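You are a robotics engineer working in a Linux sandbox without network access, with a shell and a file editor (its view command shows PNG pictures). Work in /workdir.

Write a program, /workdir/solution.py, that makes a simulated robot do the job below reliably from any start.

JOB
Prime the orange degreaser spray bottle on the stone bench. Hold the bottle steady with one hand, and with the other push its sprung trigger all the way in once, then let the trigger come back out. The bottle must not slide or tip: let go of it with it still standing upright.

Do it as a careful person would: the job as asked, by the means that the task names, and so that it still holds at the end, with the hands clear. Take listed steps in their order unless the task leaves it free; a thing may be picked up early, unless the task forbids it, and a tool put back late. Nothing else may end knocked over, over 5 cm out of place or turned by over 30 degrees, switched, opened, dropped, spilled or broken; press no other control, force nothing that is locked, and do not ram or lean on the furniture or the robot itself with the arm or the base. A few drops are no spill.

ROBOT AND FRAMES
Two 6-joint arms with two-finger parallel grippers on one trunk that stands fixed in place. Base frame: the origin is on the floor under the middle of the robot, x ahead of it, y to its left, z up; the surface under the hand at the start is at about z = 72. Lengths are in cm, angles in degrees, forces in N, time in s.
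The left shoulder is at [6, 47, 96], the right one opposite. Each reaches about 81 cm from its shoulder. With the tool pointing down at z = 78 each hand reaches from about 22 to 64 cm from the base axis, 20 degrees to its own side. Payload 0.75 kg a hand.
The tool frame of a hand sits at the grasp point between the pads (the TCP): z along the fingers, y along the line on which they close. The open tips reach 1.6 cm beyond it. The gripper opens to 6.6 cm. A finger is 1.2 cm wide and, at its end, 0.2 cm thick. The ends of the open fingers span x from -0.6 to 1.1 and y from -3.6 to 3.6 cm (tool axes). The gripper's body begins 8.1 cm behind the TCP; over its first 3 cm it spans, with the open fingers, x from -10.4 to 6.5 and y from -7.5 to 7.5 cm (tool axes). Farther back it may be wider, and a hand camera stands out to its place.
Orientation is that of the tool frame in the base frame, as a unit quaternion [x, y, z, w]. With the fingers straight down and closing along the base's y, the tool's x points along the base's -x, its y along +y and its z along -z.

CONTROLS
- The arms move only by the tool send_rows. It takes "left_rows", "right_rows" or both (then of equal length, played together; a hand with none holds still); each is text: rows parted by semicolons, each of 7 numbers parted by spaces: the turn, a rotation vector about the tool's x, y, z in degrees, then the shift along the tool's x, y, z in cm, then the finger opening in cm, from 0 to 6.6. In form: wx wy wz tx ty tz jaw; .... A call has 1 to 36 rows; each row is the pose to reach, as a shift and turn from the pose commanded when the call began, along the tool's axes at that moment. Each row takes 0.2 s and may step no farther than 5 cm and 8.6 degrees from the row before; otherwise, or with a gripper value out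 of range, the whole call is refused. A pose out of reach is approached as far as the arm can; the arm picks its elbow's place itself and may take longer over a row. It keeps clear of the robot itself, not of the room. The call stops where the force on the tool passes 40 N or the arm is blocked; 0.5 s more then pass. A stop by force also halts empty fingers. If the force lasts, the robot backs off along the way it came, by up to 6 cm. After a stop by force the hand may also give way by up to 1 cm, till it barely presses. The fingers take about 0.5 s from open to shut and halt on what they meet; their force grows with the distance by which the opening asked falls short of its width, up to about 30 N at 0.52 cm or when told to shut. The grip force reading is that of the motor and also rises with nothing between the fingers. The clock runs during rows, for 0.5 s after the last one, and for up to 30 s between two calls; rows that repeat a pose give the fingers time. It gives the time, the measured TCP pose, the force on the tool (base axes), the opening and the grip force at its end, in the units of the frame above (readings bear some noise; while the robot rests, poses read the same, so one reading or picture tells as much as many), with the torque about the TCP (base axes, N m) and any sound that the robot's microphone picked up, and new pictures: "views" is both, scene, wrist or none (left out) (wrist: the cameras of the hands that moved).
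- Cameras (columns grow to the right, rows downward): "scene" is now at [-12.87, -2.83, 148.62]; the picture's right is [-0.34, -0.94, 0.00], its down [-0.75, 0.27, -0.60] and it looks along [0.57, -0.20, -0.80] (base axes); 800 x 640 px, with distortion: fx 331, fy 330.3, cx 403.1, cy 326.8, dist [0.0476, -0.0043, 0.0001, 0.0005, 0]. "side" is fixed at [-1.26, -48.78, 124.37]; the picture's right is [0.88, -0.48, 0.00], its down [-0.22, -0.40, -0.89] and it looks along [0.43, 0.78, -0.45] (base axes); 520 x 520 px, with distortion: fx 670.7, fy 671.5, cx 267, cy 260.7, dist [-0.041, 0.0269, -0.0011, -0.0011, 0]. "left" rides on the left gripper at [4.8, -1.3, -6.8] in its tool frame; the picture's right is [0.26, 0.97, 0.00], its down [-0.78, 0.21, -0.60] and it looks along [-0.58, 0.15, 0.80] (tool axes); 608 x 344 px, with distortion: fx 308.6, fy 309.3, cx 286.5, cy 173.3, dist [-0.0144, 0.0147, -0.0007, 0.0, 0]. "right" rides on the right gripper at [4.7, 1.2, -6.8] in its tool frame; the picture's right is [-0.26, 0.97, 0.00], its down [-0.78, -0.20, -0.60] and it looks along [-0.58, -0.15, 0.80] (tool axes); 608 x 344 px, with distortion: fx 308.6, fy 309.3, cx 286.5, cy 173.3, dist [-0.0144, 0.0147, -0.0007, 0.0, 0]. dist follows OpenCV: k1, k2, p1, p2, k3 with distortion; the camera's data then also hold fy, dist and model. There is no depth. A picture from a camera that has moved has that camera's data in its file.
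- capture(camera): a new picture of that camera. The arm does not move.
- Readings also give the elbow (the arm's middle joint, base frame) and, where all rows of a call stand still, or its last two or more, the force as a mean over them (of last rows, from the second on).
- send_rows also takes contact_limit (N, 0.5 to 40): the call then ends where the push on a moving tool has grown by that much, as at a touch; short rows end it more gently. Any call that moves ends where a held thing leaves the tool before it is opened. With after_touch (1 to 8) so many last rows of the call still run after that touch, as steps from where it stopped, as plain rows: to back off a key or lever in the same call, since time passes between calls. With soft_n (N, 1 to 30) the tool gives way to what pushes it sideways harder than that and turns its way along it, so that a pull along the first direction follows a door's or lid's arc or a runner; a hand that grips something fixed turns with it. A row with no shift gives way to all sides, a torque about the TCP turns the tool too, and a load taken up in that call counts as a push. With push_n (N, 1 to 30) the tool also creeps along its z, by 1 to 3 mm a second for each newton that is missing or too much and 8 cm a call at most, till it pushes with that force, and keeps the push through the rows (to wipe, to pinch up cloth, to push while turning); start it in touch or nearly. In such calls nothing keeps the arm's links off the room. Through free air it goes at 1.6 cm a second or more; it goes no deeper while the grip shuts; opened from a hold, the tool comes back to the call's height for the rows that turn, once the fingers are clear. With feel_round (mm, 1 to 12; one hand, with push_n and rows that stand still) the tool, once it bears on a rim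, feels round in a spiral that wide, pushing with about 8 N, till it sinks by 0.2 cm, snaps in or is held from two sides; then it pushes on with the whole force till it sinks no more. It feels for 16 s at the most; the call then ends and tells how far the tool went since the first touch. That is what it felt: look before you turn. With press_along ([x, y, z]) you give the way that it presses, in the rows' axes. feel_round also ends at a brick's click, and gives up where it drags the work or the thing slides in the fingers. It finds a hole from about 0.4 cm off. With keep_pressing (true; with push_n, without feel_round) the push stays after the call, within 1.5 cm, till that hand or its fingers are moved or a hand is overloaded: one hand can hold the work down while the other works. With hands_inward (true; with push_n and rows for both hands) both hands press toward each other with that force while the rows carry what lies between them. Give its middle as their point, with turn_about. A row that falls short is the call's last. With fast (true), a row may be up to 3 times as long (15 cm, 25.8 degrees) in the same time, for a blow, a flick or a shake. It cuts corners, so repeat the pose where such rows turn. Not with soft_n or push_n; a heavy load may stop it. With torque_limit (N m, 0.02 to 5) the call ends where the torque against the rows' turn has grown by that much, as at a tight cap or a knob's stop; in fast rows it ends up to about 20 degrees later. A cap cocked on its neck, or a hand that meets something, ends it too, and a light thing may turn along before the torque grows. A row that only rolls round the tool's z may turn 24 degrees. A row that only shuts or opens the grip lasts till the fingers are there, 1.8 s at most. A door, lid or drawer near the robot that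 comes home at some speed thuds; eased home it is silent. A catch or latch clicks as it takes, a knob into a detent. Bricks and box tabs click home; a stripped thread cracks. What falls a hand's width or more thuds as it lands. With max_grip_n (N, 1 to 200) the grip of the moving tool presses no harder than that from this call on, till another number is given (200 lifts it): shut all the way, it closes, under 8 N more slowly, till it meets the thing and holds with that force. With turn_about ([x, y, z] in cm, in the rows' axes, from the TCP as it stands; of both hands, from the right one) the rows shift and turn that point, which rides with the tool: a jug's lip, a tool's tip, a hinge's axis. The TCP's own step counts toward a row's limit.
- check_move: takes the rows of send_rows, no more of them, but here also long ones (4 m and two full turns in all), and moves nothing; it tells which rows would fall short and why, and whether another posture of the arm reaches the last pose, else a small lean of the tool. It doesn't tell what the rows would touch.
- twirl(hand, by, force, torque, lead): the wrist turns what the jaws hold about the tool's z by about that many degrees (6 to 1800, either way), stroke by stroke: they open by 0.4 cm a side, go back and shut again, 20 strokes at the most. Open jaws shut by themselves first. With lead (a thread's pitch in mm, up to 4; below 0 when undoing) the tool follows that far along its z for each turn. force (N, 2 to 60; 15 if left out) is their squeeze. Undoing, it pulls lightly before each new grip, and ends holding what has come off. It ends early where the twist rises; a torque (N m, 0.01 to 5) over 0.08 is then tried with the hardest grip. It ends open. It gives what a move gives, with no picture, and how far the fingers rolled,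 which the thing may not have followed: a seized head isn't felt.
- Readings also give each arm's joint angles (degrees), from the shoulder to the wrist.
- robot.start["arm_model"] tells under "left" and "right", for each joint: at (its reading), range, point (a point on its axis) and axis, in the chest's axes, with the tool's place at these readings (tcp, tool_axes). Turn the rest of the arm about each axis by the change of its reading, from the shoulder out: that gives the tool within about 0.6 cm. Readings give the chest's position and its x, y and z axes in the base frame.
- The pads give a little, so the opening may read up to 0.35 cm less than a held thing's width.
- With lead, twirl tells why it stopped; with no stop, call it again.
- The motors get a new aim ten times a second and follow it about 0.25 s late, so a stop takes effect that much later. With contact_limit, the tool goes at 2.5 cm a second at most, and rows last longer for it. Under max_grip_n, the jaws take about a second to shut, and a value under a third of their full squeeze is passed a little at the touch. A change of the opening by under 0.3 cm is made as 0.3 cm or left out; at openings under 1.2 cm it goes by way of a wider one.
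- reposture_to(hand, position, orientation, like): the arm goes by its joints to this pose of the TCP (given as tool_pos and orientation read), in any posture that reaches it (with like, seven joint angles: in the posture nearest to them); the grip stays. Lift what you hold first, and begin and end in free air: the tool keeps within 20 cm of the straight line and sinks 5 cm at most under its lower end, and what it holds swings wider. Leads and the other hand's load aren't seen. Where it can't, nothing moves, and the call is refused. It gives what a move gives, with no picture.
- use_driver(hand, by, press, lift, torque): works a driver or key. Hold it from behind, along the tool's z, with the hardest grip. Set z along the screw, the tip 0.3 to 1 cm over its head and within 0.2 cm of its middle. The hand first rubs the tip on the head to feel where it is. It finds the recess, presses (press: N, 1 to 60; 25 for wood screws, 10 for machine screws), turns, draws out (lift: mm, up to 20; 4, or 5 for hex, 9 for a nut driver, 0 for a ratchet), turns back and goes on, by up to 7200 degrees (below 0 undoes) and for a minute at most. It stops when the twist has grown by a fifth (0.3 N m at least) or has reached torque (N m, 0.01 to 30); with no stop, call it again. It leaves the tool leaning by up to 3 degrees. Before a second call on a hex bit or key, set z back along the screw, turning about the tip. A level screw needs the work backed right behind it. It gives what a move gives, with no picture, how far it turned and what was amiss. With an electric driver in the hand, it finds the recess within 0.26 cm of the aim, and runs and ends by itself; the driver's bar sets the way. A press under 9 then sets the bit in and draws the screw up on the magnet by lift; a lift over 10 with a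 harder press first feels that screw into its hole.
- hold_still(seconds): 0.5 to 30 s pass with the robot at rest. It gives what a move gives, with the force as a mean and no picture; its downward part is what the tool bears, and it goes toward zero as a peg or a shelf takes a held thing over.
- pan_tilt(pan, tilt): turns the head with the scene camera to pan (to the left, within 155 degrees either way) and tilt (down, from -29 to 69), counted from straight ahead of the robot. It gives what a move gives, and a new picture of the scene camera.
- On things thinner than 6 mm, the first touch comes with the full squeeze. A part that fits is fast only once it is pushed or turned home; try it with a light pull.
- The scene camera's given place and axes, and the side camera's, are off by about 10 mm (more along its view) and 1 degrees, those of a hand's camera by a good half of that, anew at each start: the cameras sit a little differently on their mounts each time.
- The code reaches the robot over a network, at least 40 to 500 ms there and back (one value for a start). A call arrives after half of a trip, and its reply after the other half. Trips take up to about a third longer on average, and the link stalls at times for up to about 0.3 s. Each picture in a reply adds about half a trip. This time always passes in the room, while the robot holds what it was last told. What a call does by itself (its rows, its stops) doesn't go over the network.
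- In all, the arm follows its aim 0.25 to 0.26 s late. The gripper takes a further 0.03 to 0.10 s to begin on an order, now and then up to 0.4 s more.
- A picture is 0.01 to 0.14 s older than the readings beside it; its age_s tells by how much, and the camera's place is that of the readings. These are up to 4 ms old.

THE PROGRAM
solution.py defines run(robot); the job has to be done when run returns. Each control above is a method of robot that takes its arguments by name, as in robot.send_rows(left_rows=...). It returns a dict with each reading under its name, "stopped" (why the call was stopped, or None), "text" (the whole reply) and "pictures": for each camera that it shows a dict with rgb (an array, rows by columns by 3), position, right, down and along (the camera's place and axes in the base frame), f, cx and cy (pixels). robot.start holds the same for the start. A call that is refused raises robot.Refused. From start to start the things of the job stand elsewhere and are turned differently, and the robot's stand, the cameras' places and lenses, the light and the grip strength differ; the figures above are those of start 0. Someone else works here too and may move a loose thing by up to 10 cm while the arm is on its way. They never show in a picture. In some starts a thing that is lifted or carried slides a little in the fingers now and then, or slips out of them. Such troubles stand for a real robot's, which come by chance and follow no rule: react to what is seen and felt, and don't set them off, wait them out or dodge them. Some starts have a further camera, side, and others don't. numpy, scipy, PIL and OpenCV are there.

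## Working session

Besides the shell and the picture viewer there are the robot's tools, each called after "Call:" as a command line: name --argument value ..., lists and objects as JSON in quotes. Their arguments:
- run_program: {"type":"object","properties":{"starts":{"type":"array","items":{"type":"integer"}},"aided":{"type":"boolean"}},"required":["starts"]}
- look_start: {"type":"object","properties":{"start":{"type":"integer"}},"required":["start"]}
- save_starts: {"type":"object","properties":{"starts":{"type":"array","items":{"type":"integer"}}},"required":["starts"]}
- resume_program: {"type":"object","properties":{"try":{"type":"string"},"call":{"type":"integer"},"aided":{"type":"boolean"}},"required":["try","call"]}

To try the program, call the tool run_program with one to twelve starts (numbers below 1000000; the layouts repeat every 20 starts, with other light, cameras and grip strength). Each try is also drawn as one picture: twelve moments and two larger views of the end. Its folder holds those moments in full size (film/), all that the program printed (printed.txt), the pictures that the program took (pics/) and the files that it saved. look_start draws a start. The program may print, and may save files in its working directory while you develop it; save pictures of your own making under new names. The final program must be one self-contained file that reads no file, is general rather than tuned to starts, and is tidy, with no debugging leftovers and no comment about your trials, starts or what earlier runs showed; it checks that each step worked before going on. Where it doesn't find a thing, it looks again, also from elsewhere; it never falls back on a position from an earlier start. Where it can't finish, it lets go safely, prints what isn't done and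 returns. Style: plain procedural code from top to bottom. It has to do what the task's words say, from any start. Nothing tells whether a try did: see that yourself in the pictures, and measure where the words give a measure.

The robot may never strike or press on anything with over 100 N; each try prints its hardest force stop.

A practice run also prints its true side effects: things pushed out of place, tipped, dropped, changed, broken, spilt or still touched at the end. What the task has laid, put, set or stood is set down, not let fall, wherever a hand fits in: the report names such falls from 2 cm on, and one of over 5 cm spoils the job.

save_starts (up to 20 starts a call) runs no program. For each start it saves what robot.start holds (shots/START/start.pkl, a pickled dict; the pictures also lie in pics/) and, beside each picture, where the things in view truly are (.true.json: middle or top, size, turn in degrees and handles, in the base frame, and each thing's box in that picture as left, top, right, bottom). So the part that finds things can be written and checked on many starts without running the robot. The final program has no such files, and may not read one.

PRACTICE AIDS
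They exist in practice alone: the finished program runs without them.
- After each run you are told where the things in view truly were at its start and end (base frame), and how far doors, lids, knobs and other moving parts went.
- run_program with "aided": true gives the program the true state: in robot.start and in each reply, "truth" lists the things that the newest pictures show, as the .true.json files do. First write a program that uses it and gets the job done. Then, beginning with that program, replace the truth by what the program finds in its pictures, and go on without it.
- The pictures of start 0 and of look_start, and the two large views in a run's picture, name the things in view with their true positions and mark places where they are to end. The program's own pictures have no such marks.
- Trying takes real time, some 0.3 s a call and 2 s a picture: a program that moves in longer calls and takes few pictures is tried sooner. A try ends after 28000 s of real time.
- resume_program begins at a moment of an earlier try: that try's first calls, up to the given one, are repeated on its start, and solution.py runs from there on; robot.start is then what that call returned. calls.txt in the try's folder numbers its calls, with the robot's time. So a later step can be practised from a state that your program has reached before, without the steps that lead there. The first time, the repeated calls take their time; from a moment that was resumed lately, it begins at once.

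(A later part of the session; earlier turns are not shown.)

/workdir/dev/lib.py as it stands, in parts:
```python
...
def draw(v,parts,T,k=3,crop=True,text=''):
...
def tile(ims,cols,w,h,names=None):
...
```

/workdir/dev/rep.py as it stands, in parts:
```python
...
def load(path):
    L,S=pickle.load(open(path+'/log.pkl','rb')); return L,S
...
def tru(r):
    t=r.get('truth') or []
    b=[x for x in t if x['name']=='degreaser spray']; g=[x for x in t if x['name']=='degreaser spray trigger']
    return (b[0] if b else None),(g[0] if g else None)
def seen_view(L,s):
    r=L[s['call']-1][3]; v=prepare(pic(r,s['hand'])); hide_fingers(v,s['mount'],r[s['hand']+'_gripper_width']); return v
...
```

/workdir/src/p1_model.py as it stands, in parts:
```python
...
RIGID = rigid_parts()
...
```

Call:
run_program --starts '[1,3,4,5,7,8,9,10,11]' --aided true

```text
start 1: the program ran to its end; ended at 140 s after 88 calls; force stops 0; side effects: none; picture: runs/009_start1/film.png
truly, at the start (base frame, cm): degreaser spray middle [38.0, 11.5, 83.2], turned 121.0 degrees; degreaser spray trigger middle [39.6, 8.8, 90.0], turned to -0.0 degrees (shut 0.0, open 20.0); cover bolt middle [50.0, 25.4, 72.4], turned -26.0 degrees; cover bolt middle [52.0, 32.4, 72.4], turned 51.0 degrees; flywheel nut middle [57.5, 28.5, 72.5], turned -70.0 degrees; pliers middle [56.7, -6.8, 72.8], turned 160.0 degrees; small ring spanner middle [59.9, -3.2, 72.4], turned 157.0 degrees; flat screwdriver middle [59.8, 6.0, 73.1], turned -24.0 degrees; bent holding rod middle [58.9, 20.6, 72.3], turned -152.0 degrees; long ring spanner middle [62.7, -1.8, 72.4], turned 156.0 degrees; cover bolt middle [50.6, 58.9, 72.4], turned -9.0 degrees; magneto cover middle [66.0, 44.3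, 74.6], turned -104.0 degrees; cover bolt middle [55.0, 61.8, 72.4], turned -49.0 degrees; puller bolt middle [70.5, 17.5, 77.9], turned to 0.0 degrees (shut 0.0, open 1440.0); puller spindle middle [70.5, 17.5, 75.6], slid to 0.0 (shut 0.0, open 0.6); flywheel puller middle [70.5, 17.5, 74.0], turned -90.0 degrees
truly, at the end (base frame, cm): degreaser spray middle [38.0, 11.5, 83.2], turned 121.0 degrees; degreaser spray trigger middle [39.6, 8.8, 90.0], turned to -0.0 degrees (shut 0.0, open 20.0); cover bolt middle [52.0, 32.4, 72.4], turned 51.0 degrees; cover bolt middle [50.0, 25.4, 72.4], turned -26.0 degrees
truly, parts that move: degreaser spray trigger turns from 0 (shut) to 20 (open) degrees: -0 at the start, -0 to 20 on the way, -0 at the end; puller bolt turns from 0 (shut) to 1440 (open) degrees: 0 at the start, 0 to 0 on the way, 0 at the end; puller spindle slides from 0 (shut) to 6 (open) mm: 0 at the start, 0 to 0 on the way, 0 at the end
Primed. The bottle stands upright, 0.0 cm from where it stood.

start 3: the program ran to its end; ended at 138 s after 84 calls; force stops 0; side effects: none; picture: runs/009_start3/film.png
truly, at the start (base frame, cm): degreaser spray middle [49.2, 10.9, 83.2], turned 57.0 degrees; degreaser spray trigger middle [47.6, 8.3, 90.0], turned to -0.0 degrees (shut 0.0, open 20.0); cover bolt middle [55.0, 25.4, 72.4], turned -26.0 degrees; cover bolt middle [57.0, 32.4, 72.4], turned 51.0 degrees; flywheel nut middle [62.5, 28.5, 72.5], turned -70.0 degrees; bent holding rod middle [63.9, 20.6, 72.3], turned -152.0 degrees; magneto cover middle [71.0, 44.3, 74.6], turned -104.0 degrees; puller bolt middle [75.5, 17.5, 77.9], turned to 0.0 degrees (shut 0.0, open 1440.0); cover bolt middle [55.6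, 58.9, 72.4], turned -9.0 degrees; puller spindle middle [75.5, 17.5, 75.6], slid to 0.0 (shut 0.0, open 0.6); pliers middle [61.7, -6.8, 72.8], turned 160.0 degrees; flat screwdriver middle [64.8, 6.0, 73.1], turned -24.0 degrees; flywheel puller middle [75.5, 17.5, 74.0], turned -90.0 degrees; small ring spanner middle [64.8, -3.3, 72.4], turned 157.0 degrees; cover bolt middle [79.4, 32.1, 72.4], turned 91.0 degrees; cover bolt middle [60.0, 61.8, 72.4], turned -49.0 degrees
truly, at the end (base frame, cm): degreaser spray middle [49.2, 10.7, 83.2], turned 56.0 degrees; degreaser spray trigger middle [47.4, 8.2, 90.0], turned to -0.0 degrees (shut 0.0, open 20.0)
truly, parts that move: degreaser spray trigger turns from 0 (shut) to 20 (open) degrees: -0 at the start, -0 to 20 on the way, -0 at the end; puller bolt turns from 0 (shut) to 1440 (open) degrees: 0 at the start, 0 to 0 on the way, 0 at the end; puller spindle slides from 0 (shut) to 6 (open) mm: 0 at the start, 0 to 0 on the way, 0 at the end
Primed. The bottle stands upright, 0.2 cm from where it stood.

start 4: the program ran to its end; ended at 173 s after 120 calls; force stops 0; side effects: none; picture: runs/009_start4/film.png
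truly, at the start (base frame, cm): degreaser spray middle [29.1, -3.8, 83.2], turned -134.0 degrees; degreaser spray trigger middle [31.2, -1.6, 90.0], turned to -0.0 degrees (shut 0.0, open 20.0); cover bolt middle [50.0, 20.4, 72.4], turned -26.0 degrees; flat screwdriver middle [59.8, 1.0, 73.1], turned -24.0 degrees; pliers middle [56.7, -11.8, 72.8], turned 160.0 degrees; bent holding rod middle [58.9, 15.6, 72.3], turned -152.0 degrees; small ring spanner middle [59.8, -8.3, 72.4], turned 157.0 degrees; cover bolt middle [52.0, 27.4, 72.4], turned 51.0 degrees; flywheel nut middle [57.5, 23.5, 72.5], turned -70.0 degrees; long ring spanner middle [62.7, -6.8, 72.4], turned 156.0 degrees; puller bolt middle [70.5, 12.5, 77.9], turned to 0.0 degrees (shut 0.0, open 1440.0); puller spindle middle [70.5, 12.5, 75.6], slid to 0.0 (shut 0.0, open 0.6); short t-spanner middle [68.2, 6.4, 73.0], turned -117.0 degrees; flywheel puller middle [70.5, 12.5, 74.0], turned -90.0 degrees; long t-spanner middle [67.5, 4.1, 72.7], turned -115.0 degrees
truly, at the end (base frame, cm): degreaser spray middle [26.1, -7.6, 83.2], turned -135.0 degrees; degreaser spray trigger middle [28.3, -5.4, 90.0], turned to -0.0 degrees (shut 0.0, open 20.0); cover bolt middle [50.6, 53.9, 72.4], turned -9.0 degrees; cover bolt middle [52.0, 27.4, 72.4], turned 51.0 degrees
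truly, parts that move: degreaser spray trigger turns from 0 (shut) to 20 (open) degrees: -0 at the start, -0 to 20 on the way, -0 at the end; puller bolt turns from 0 (shut) to 1440 (open) degrees: 0 at the start, 0 to 0 on the way, 0 at the end; puller spindle slides from 0 (shut) to 6 (open) mm: 0 at the start, 0 to 0 on the way, 0 at the end
Stopped, as the trigger does not go all the way in. Not done: push the trigger all the way in; let it come back out; see the bottle standing in its place.

start 5: the program ran to its end; ended at 696 s after 384 calls; force stops 0; side effects: none; picture: runs/009_start5/film.png
truly, at the start (base frame, cm): degreaser spray middle [44.9, 5.4, 83.2], turned -162.0 degrees; degreaser spray trigger middle [47.8, 6.4, 90.0], turned to -0.0 degrees (shut 0.0, open 20.0); cover bolt middle [55.0, 20.4, 72.4], turned -26.0 degrees; pliers middle [61.7, -11.8, 72.8], turned 160.0 degrees; cover bolt middle [57.0, 27.4, 72.4], turned 51.0 degrees; small ring spanner middle [64.8, -8.3, 72.4], turned 157.0 degrees; flat screwdriver middle [64.8, 1.0, 73.1], turned -24.0 degrees; flywheel nut middle [62.5, 23.5, 72.5], turned -70.0 degrees; long ring spanner middle [67.7, -6.8, 72.4], turned 156.0 degrees; bent holding rod middle [63.9, 15.6, 72.3], turned -152.0 degrees; cover bolt middle [55.6, 53.9, 72.4], turned -9.0 degrees; magneto cover middle [71.0, 39.3, 74.6], turned -104.0 degrees; long t-spanner middle [72.5, 4.1, 72.7], turned -115.0 degrees; short t-spanner middle [73.2, 6.4, 73.0], turned -117.0 degrees; cover bolt middle [60.0, 56.8, 72.4], turned -49.0 degrees; puller bolt middle [75.5, 12.5, 77.9], turned to 0.0 degrees (shut 0.0, open 1440.0)
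truly, at the end (base frame, cm): degreaser spray middle [42.6, 4.5, 83.2], turned -166.0 degrees; degreaser spray trigger middle [45.6, 5.3, 90.0], turned to -0.0 degrees (shut 0.0, open 20.0)
truly, parts that move: degreaser spray trigger turns from 0 (shut) to 20 (open) degrees: -0 at the start, -0 to 20 on the way, -0 at the end; puller bolt turns from 0 (shut) to 1440 (open) degrees: 0 at the start, 0 to 0 on the way, 0 at the end
Beginning anew: the trigger is not to be made out.
Beginning anew: the trigger does not go all the way in.
Beginning anew: the trigger is not to be made out.
Beginning anew: the trigger is not to be made out.
Stopped, as the trigger is not to be made out. Not done: push the trigger all the way in; let it come back out; see the bottle standing in its place.

start 7: the program ran to its end; ended at 575 s after 403 calls; force stops 0; side effects: none; picture: runs/009_start7/film.png
truly, at the start (base frame, cm): degreaser spray middle [44.0, 0.2, 83.2], turned 142.0 degrees; degreaser spray trigger middle [46.4, -1.7, 90.0], turned to -0.0 degrees (shut 0.0, open 20.0); cover bolt middle [55.0, 25.4, 72.4], turned -26.0 degrees; pliers middle [61.7, -6.8, 72.8], turned 160.0 degrees; small ring spanner middle [64.8, -3.3, 72.4], turned 157.0 degrees; cover bolt middle [57.0, 32.4, 72.4], turned 51.0 degrees; flat screwdriver middle [64.8, 6.0, 73.1], turned -24.0 degrees
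truly, at the end (base frame, cm): degreaser spray middle [42.2, 1.0, 83.2], turned 143.0 degrees; degreaser spray trigger middle [44.7, -0.8, 90.0], turned to -0.0 degrees (shut 0.0, open 20.0)
truly, parts that move: degreaser spray trigger turns from 0 (shut) to 20 (open) degrees: -0 at the start, -0 to 20 on the way, -0 at the end; puller bolt turns from 0 (shut) to 1440 (open) degrees: 0 at the start, 0 to 0 on the way, 0 at the end; puller spindle slides from 0 (shut) to 6 (open) mm: 0 at the start, 0 to 0 on the way, 0 at the end
Beginning anew: the trigger is not to be made out.
Beginning anew: the right camera does not show the bottle where it was.
Beginning anew: the trigger is not to be made out.
Beginning anew: the trigger is not to be made out.
Stopped, as the trigger is not to be made out. Not done: push the trigger all the way in; let it come back out; see the bottle standing in its place.

start 8: the program ran to its end; ended at 151 s after 88 calls; force stops 0; side effects: none; picture: runs/009_start8/film.png
truly, at the start (base frame, cm): degreaser spray middle [39.5, -10.1, 83.2], turned -51.0 degrees; degreaser spray trigger middle [37.6, -7.7, 90.0], turned to -0.0 degrees (shut 0.0, open 20.0); cover bolt middle [55.0, 20.4, 72.4], turned -26.0 degrees; flat screwdriver middle [64.8, 1.0, 73.1], turned -24.0 degrees; cover bolt middle [57.0, 27.4, 72.4], turned 51.0 degrees; bent holding rod middle [63.9, 15.6, 72.3], turned -152.0 degrees; pliers middle [61.7, -11.8, 72.8], turned 160.0 degrees; flywheel nut middle [62.5, 23.5, 72.5], turned -70.0 degrees; small ring spanner middle [64.9, -8.2, 72.4], turned 157.0 degrees; long ring spanner middle [67.7, -6.8, 72.4], turned 156.0 degrees
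truly, at the end (base frame, cm): degreaser spray middle [39.3, -10.0, 83.2], turned -51.0 degrees; degreaser spray trigger middle [37.4, -7.6, 90.0], turned to -0.0 degrees (shut 0.0, open 20.0)
truly, parts that move: degreaser spray trigger turns from 0 (shut) to 20 (open) degrees: -0 at the start, -0 to 20 on the way, -0 at the end; puller bolt turns from 0 (shut) to 1440 (open) degrees: 0 at the start, 0 to 0 on the way, 0 at the end
Primed. The bottle stands upright, 0.2 cm from where it stood.

start 9: the program ran to its end; ended at 174 s after 107 calls; force stops 0; side effects: none; picture: runs/009_start9/film.png
truly, at the start (base frame, cm): degreaser spray middle [42.7, 11.6, 83.2], turned 122.0 degrees; degreaser spray trigger middle [44.4, 9.0, 90.0], turned to -0.0 degrees (shut 0.0, open 20.0); cover bolt middle [50.0, 30.4, 72.4], turned -26.0 degrees; cover bolt middle [52.0, 37.4, 72.4], turned 51.0 degrees; flywheel nut middle [57.5, 33.5, 72.5], turned -70.0 degrees; bent holding rod middle [58.9, 25.6, 72.3], turned -152.0 degrees; pliers middle [56.7, -1.8, 72.8], turned 160.0 degrees; flat screwdriver middle [59.8, 11.0, 73.1], turned -24.0 degrees; puller bolt middle [70.5, 22.5, 77.9], turned to 0.0 degrees (shut 0.0, open 1440.0); small ring spanner middle [59.9, 1.8, 72.4], turned 157.0 degrees; magneto cover middle [66.0, 49.3, 74.6], turned -104.0 degrees; puller spindle middle [70.5, 22.5, 75.6], slid to 0.0 (shut 0.0, open 0.6); flywheel puller middle [70.5, 22.5, 74.0], turned -90.0 degrees; long ring spanner middle [62.7, 3.2, 72.4], turned 156.0 degrees; short t-spanner middle [68.2, 16.4, 73.0], turned -117.0 degrees; cover bolt middle [50.6, 63.9, 72.4], turned -9.0 degrees
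truly, at the end (base frame, cm): degreaser spray middle [41.2, 14.6, 83.2], turned 122.0 degrees; degreaser spray trigger middle [42.9, 12.0, 90.0], turned to -0.0 degrees (shut 0.0, open 20.0); cover bolt middle [50.0, 30.4, 72.4], turned -26.0 degrees; cover bolt middle [52.0, 37.4, 72.4], turned 51.0 degrees
truly, parts that move: degreaser spray trigger turns from 0 (shut) to 20 (open) degrees: -0 at the start, -0 to 20 on the way, -0 at the end; puller bolt turns from 0 (shut) to 1440 (open) degrees: 0 at the start, 0 to 0 on the way, 0 at the end; puller spindle slides from 0 (shut) to 6 (open) mm: 0 at the start, 0 to 0 on the way, 0 at the end
Stopped, as the trigger does not go all the way in. Not done: push the trigger all the way in; let it come back out; see the bottle standing in its place.

start 10: the program ran to its end; ended at 135 s after 80 calls; force stops 0; side effects: none; picture: runs/009_start10/film.png
truly, at the start (base frame, cm): degreaser spray middle [36.4, 0.7, 83.2], turned 38.0 degrees; degreaser spray trigger middle [34.0, -1.2, 90.0], turned to -0.0 degrees (shut 0.0, open 20.0); cover bolt middle [50.0, 30.4, 72.4], turned -26.0 degrees; cover bolt middle [52.1, 37.4, 72.4], turned 51.0 degrees; pliers middle [56.7, -1.8, 72.8], turned 160.0 degrees; flat screwdriver middle [59.8, 11.0, 73.1], turned -24.0 degrees; bent holding rod middle [58.9, 25.6, 72.3], turned -152.0 degrees; flywheel nut middle [57.5, 33.5, 72.5], turned -70.0 degrees; small ring spanner middle [59.9, 1.7, 72.4], turned 157.0 degrees; puller bolt middle [70.5, 22.5, 77.9], turned to 0.0 degrees (shut 0.0, open 1440.0); long ring spanner middle [62.7, 3.2, 72.4], turned 156.0 degrees; puller spindle middle [70.5, 22.5, 75.6], slid to 0.0 (shut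 0.0, open 0.6); flywheel puller middle [70.5, 22.5, 74.0], turned -90.0 degrees; short t-spanner middle [68.2, 16.4, 73.0], turned -117.0 degrees
truly, at the end (base frame, cm): degreaser spray middle [36.5, 0.6, 83.2], turned 38.0 degrees; degreaser spray trigger middle [34.1, -1.3, 90.0], turned to -0.0 degrees (shut 0.0, open 20.0); cover bolt middle [50.0, 30.4, 72.4], turned -26.0 degrees; cover bolt middle [52.1, 37.4, 72.4], turned 51.0 degrees
truly, parts that move: degreaser spray trigger turns from 0 (shut) to 20 (open) degrees: -0 at the start, -0 to 20 on the way, -0 at the end; puller bolt turns from 0 (shut) to 1440 (open) degrees: 0 at the start, 0 to 0 on the way, 0 at the end; puller spindle slides from 0 (shut) to 6 (open) mm: 0 at the start, 0 to 0 on the way, 0 at the end
Primed. The bottle stands upright, 0.0 cm from where it stood.

start 11: the program ran to its end; ended at 5 s after 4 calls; force stops 0; side effects: none; picture: runs/009_start11/film.png
truly, at the start (base frame, cm): degreaser spray middle [35.0, 16.6, 83.2], turned -8.0 degrees; degreaser spray trigger middle [31.9, 17.0, 90.0], turned to -0.0 degrees (shut 0.0, open 20.0); cover bolt middle [52.1, 37.4, 72.4], turned 51.0 degrees; cover bolt middle [50.0, 30.4, 72.4], turned -26.0 degrees; pliers middle [56.7, -1.8, 72.8], turned 160.0 degrees; cover bolt middle [50.6, 63.9, 72.4], turned -9.0 degrees; flywheel nut middle [57.5, 33.5, 72.5], turned -70.0 degrees; small ring spanner middle [59.9, 1.7, 72.4], turned 157.0 degrees; flat screwdriver middle [59.8, 11.0, 73.1], turned -24.0 degrees; magneto cover middle [66.0, 49.3, 74.6], turned -104.0 degrees; long ring spanner middle [62.7, 3.2, 72.4], turned 156.0 degrees; cover bolt middle [55.0, 66.8, 72.4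], turned -49.0 degrees; bent holding rod middle [58.9, 25.6, 72.3], turned -152.0 degrees
truly, at the end (base frame, cm): degreaser spray middle [35.0, 16.6, 83.2], turned -8.0 degrees; degreaser spray trigger middle [31.9, 17.0, 90.0], turned to -0.0 degrees (shut 0.0, open 20.0); pliers middle [56.7, -1.8, 72.8], turned 160.0 degrees; small ring spanner middle [59.9, 1.7, 72.4], turned 157.0 degrees; flat screwdriver middle [59.8, 11.0, 73.1], turned -24.0 degrees; long ring spanner middle [62.7, 3.2, 72.4], turned 156.0 degrees; cover bolt middle [50.0, 30.4, 72.4], turned -26.0 degrees; cover bolt middle [52.1, 37.4, 72.4], turned 51.0 degrees
truly, parts that move: degreaser spray trigger turns from 0 (shut) to 20 (open) degrees: -0 at the start, -0 to -0 on the way, -0 at the end
Stopped, as a move of the right hand fell short: out of reach. Not done: push the trigger all the way in; let it come back out; see the bottle standing in its place.
```

```bash
cd /workdir/dev && python sum.py 008 009
```

```text
008_start0 move 0.2/0.1 tilt 0 yaw 1 w2.38 F come 17,14 push 16,34 back 22 q 0.81 0.65 jump 3.9 0.7 slant 30 y 0.07..0.29 z 16.17..16.61 n 14 tq 0.85 ang 20.2/20.0 20.2/20.0 f 7
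008_start2 move 0.2/0.2 tilt 1 yaw 1 w2.75 F come 20,18 push 18,22 back 22 q 0.74 0.56 jump 2.2 0.3 slant 62 y -0.22..0.30 z 16.20..16.58 n 14 tq 0.81 ang 20.2/20.0 20.2/20.0 f 9
008_start16 move 0.1/0.1 tilt 0 yaw 0 w2.38 F come 15,22 push 14,37 back 24 q 0.80 0.61 jump 2.6 0.4 slant 61 y -0.20..0.21 z 16.28..16.96 n 13 tq 0.84 ang 19.5/19.5 20.0/20.0 f 6
009_start1 move 0.1/0.0 tilt 0 yaw 1 w2.37 F come 16,16 push 17,21 back 18 q 0.64 0.64 jump 1.1 0.3 slant 40 y 0.00..0.25 z 16.08..16.41 n 15 tq 0.91 ang 20.0/20.0 20.0/20.0 f 10
009_start3 move 0.2/0.2 tilt 1 yaw 1 w2.78 F come 16,21 push 17,34 back 24 q 0.67 0.66 jump 4.1 0.6 slant 60 y -0.07..0.13 z 15.96..16.43 n 16 tq 0.80 ang 20.2/20.0 20.2/20.0 f 7
009_start4 move 4.8/4.8 tilt 20 yaw 2 w2.38 F come 16,14 push 22,33 back 17 q 0.79 0.49 jump 2.2 0.5 slant 35 y -0.14..0.32 z 16.11..16.40 n 30 tq 0.47 ang 17.2/20.0 17.2/20.0 f 17
009_start5 move 0.2/0.2 tilt 1 yaw 1 w2.38 F come 21,17 push 24,35 back 24 q 0.80 0.42 jump 2.3 0.6 slant 30 y -0.67..0.46 z 15.84..16.58 n 64 tq 0.32 ang 2.2/6.6 3.5/8.6 f 21
009_start7 move 0.1/0.1 tilt 0 yaw 1 w2.37 F come 23,17 push 31,38 back 23 q 0.05 0.40 jump 3.3 0.9 slant 41 y -0.54..0.31 z 15.77..16.68 n 60 tq 0.31 ang 2.2/8.2 3.2/10.7 f 17
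009_start8 move 0.2/0.2 tilt 1 yaw 1 w2.77 F come 15,15 push 18,29 back 18 q 0.72 0.54 jump 2.4 0.5 slant 52 y 0.00..0.13 z 16.09..16.56 n 18 tq 0.81 ang 19.2/20.0 19.2/20.0 f 11
009_start9 move 3.4/3.4 tilt 13 yaw 3 w2.38 F come 13,19 push 21,38 back 20 q 0.67 0.51 jump 2.7 0.4 slant 34 y -0.31..0.22 z 15.90..16.42 n 25 tq 0.43 ang 17.0/20.0 17.0/20.0 f 13
009_start10 move 0.2/0.1 tilt 1 yaw 1 w2.77 F come 14,15 push 16,28 back 17 q 0.64 0.50 jump 1.4 0.3 slant 41 y 0.08..0.25 z 16.27..16.73 n 14 tq 0.74 ang 19.5/20.0 20.2/20.0 f 7
['009_start11'] no push
```

```bash
cd /workdir/dev && cat > t17.py <<'EOF'
from rep import *
ims=[];nm=[]
for run in sys.argv[1:]:
    L,S=load('/workdir/runs/'+run); P=[s for s in S if s['extra'] is not None and tru(L[s['call']-1][3])[1]]
    tr=[tru(L[s['call']-1][3])[1]['now'] for s in P]
    print(run,' '.join('%.0f/%.0f'%(s['extra'][0],t) for s,t in list(zip(P,tr))[:20]))
    for t in (0,8,19.9):
        k=[i for i,x in enumerate(tr) if x>=t][0]; s=P[k]
        im=draw(seen_view(L,s),RIGID+s['parts'],s['pose'],2,False); ims.append(im[:,250:1000]); nm.append('%s %d read %.1f (%.2f) true %.1f'%(run,s['call']-1,*s['extra'],tr[k]))
cv2.imwrite('/workdir/tmp/a.png',tile(ims,3,560,514,nm))
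EOF
python t17.py 009_start4 009_start5 009_start7; python t11.py 009_start4 | head -24; grep -n "" ../runs/009_start11/calls.txt | cut -c1-200 | tail -3; python - <<'EOF'
from rep import *
L,S=load('/workdir/runs/009_start11')
print(L[-1][3]['text'][:900]); print(L[0][3]['right_tool_pos'],L[0][3]['right_orientation'],L[0][3]['right_joint angles'])
EOF
```

```text
009_start4 0/-0 0/-0 0/-0 0/-0 0/-0 0/-0 0/1 7/6 7/7 7/10 9/13 11/15 14/20 16/20 16/20 16/20 17/20 17/20 17/20 17/20
009_start5 0/-0 0/-0 0/-0 0/-0 0/0 0/1 7/6 7/8 8/11 8/15 8/18 10/20 0/-0 0/-0 0/-0 0/-0 0/-0 0/-0 0/1 7/7
009_start7 0/-0 0/-0 0/-0 0/-0 0/-0 0/-0 0/-0 0/1 7/6 8/9 8/12 10/15 10/19 10/20 0/-0 0/-0 0/-0 0/-0 0/-0 0/0
/workdir/runs/009_start4
37 P 3 d0.00 f0.0 0.0 0.0] H 5 br [ 0.0 0.0 mv [ 0.00 0.00 0.00] tip [ 5.03 -0.11 16.35] q0.79 [ 0.00 0.96] -0.0 [ 0.0 0.0 0.0] 0
39 P 10 d0.28 f0.0 0.0 0.0] H 5 br [ -0.0 -0.0 mv [ 0.01 0.01 0.00] tip [ 4.75 -0.17 16.40] q0.78 [ 0.00 0.96] -0.0 [ 0.0 0.0 0.0] 0
41 P 8 d0.45 f0.6 0.0 0.0] H 7 br [ -0.0 -0.0 mv [ 0.00 0.00 0.00] tip [ 4.60 -0.24 16.32] q0.78 [ 0.00 0.96] -0.0 [ -0.1 -0.1 0.0] 0
43 P 6 d0.46 f2.3 0.0 0.0] H 4 br [ 0.0 0.0 mv [-0.01 -0.01 0.00] tip [ 4.60 -0.31 16.34] q0.79 [ 0.00 0.94] -0.0 [ -0.1 -0.1 0.0] 0
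45 P 7 d0.48 f3.9 0.0 0.0] H 4 br [ 0.1 0.0 mv [-0.02 -0.01 0.00] tip [ 4.58 -0.32 16.34] q0.77 [ 0.00 0.94] -0.0 [ -0.1 -0.1 0.0] 0
47 P 7 d0.51 f5.4 0.1 0.0] H 9 br [ 0.3 0.2 mv [-0.08 -0.02 0.02] tip [ 4.58 -0.31 16.36] q0.77 [ 0.00 0.95] -0.0 [ -0.1 -0.1 0.0] 0
49 P 10 d0.56 f6.8 0.1 0.0] H 9 br [ 0.7 0.1 mv [-0.11 0.04 0.02] tip [ 4.58 -0.28 16.34] q0.75 [ 0.25 0.92] 0.8 [ -0.1 -0.1 0.1] 0
51 P 9 d0.84 f6.6 0.2 0.0] H 9 br [ 0.9 -0.3 mv [-0.07 0.13 0.02] tip [ 4.22 -0.25 16.28] q0.61 [ 6.75 0.87] 5.9 [ 0.0 0.0 0.1] 1
53 P 12 d0.92 f7.8 0.2 0.1] H 11 br [ 1.2 -0.8 mv [-0.07 0.11 0.02] tip [ 4.18 -0.27 16.27] q0.75 [ 7.00 0.92] 7.4 [ 0.0 0.0 0.1] 1
55 P 13 d1.09 f8.3 0.2 0.1] H 12 br [ 1.5 -1.2 mv [-0.06 0.11 0.02] tip [ 4.16 -0.16 16.22] q0.59 [ 7.25 0.70] 10.2 [ 0.0 0.0 0.1] 0
57 P 13 d1.25 f9.0 0.2 0.2] H 11 br [ 1.7 -1.7 mv [-0.06 0.14 0.02] tip [ 4.12 0.00 16.18] q0.51 [ 8.75 0.53] 13.3 [ 0.0 0.0 0.1] 1
59 P 14 d1.41 f9.6 0.2 0.3] H 14 br [ 2.0 -2.4 mv [-0.07 0.17 0.02] tip [ 4.03 0.04 16.16] q0.51 [11.25 0.48] 15.4 [ -0.1 0.1 0.1] 0
61 P 16 d1.64 f9.8 0.1 0.4] H 14 br [ 2.3 -3.1 mv [-0.06 0.18 0.01] tip [ 3.85 0.14 16.17] q0.49 [14.50 0.47] 19.6 [ -0.1 0.1 0.1] 0
63 P 19 d1.72 f11.0 0.0 0.5] H 16 br [ 2.4 -3.7 mv [-0.03 0.13 0.02] tip [ 3.71 0.05 16.17] q0.54 [15.50 0.52] 20.0 [ -0.1 0.1 0.0] 0
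65 P 21 d1.71 f12.8 -0.0 0.6] H 17 br [ 2.5 -3.8 mv [ 0.00 0.01 0.03] tip [ 3.68 0.04 16.18] q0.59 [16.25 0.57] 20.0 [ -0.1 0.1 0.1] 1
67 P 21 d1.76 f13.5 -0.1 0.7] H 18 br [ 2.4 -3.8 mv [ 0.05 0.02 0.12] tip [ 3.63 -0.02 16.20] q0.59 [16.25 0.56] 20.0 [ -0.3 0.0 0.1] 2
69 P 22 d1.81 f14.2 -0.1 0.8] H 19 br [ 2.1 -3.9 mv [ 0.09 0.03 0.19] tip [ 3.60 -0.07 16.21] q0.59 [17.25 0.67] 20.0 [ -0.6 0.0 0.2] 4
71 P 22 d1.92 f14.5 -0.1 0.9] H 19 br [ 1.6 -4.0 mv [ 0.14 0.05 0.23] tip [ 3.56 -0.12 16.20] q0.65 [17.25 0.68] 20.0 [ -0.8 0.0 0.2] 5
73 P 24 d2.13 f14.0 -0.1 1.0] H 18 br [ 0.9 -4.2 mv [ 0.16 0.06 0.31] tip [ 3.58 -0.17 16.15] q0.67 [17.25 0.71] 20.0 [ -1.3 0.1 0.3] 9
75 P 25 d2.22 f14.5 -0.1 1.1] H 15 br [ -0.1 -4.5 mv [ 0.22 0.10 0.35] tip [ 3.57 -0.21 16.11] q0.69 [17.25 0.72] 20.0 [ -1.6 0.2 0.4] 10
77 P 26 d2.53 f13.3 -0.1 1.2] H 15 br [ -0.8 -5.1 mv [ 0.16 0.13 0.31] tip [ 3.61 -0.19 16.12] q0.66 [17.25 0.65] 20.0 [ -2.0 0.2 0.4] 13
79 P 25 d2.57 f14.1 -0.1 1.4] H 17 br [ -1.5 -5.6 mv [ 0.14 0.12 0.31] tip [ 3.60 -0.21 16.11] q0.69 [17.00 0.69] 20.0 [ -2.1 0.2 0.4] 13
81 P 27 d2.62 f14.8 -0.2 1.5] H 16 br [ -1.9 -6.1 mv [ 0.07 0.12 0.28] tip [ 3.62 -0.19 16.11] q0.67 [17.00 0.65] 20.0 [ -2.2 0.3 0.4] 13
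2:2 2.7 s send_rows
3:3 3.6 s send_rows
4:4 5.0 s send_rows
t: 5.0
left_tool_pos: [28.01, 40.04, 107.79]
left_orientation: [0.001, 1.0, 0.004, -0.009]
left_wrist_force: [6.3, -1.0, -3.1]
left_wrist_torque: [-0.02, -0.34, -0.04]
left_gripper_width: 6.61
left_finger_force: 0.1
left_joint angles: [17.8, -23.4, 0.0, 109.9, -0.2, 94.7, 17.6]
left_elbow: [-0.2, 49.01, 125.91]
right_tool_pos: [35.31, -0.93, 102.06]
right_orientation: [0.0, 1.0, -0.002, -0.001]
right_wrist_force: [-4.7, -7.4, -0.5]
right_wrist_torque: [0.23, -0.08, 0.03]
right_gripper_width: 6.61
right_finger_force: 0.0
right_joint angles: [57.6, 52.2, 0.0, 13.4, 0.0, 114.6, 57.5]
right_elbow: [20.71, -23.9, 109.69]
right hand out of reach, approached as far as the arm can: row 2 (row 2: the arm is stretched; short by 0.6 cm and 0.0 degrees)
right joints allow a turn about the tool's z of: [110.0, -230.0]
chest position: [0.01, -0.0, 95.99]
chest axes: [[1.0, 0.0, 0.0], [0.0, 1.0, 0.0], 
[35.39, -0.78, 98.83] [-0.001, 1.0, -0.006, -0.004] [57.6, 46.1, 0.0, 31.8, 0.0, 103.0, 57.4]
```

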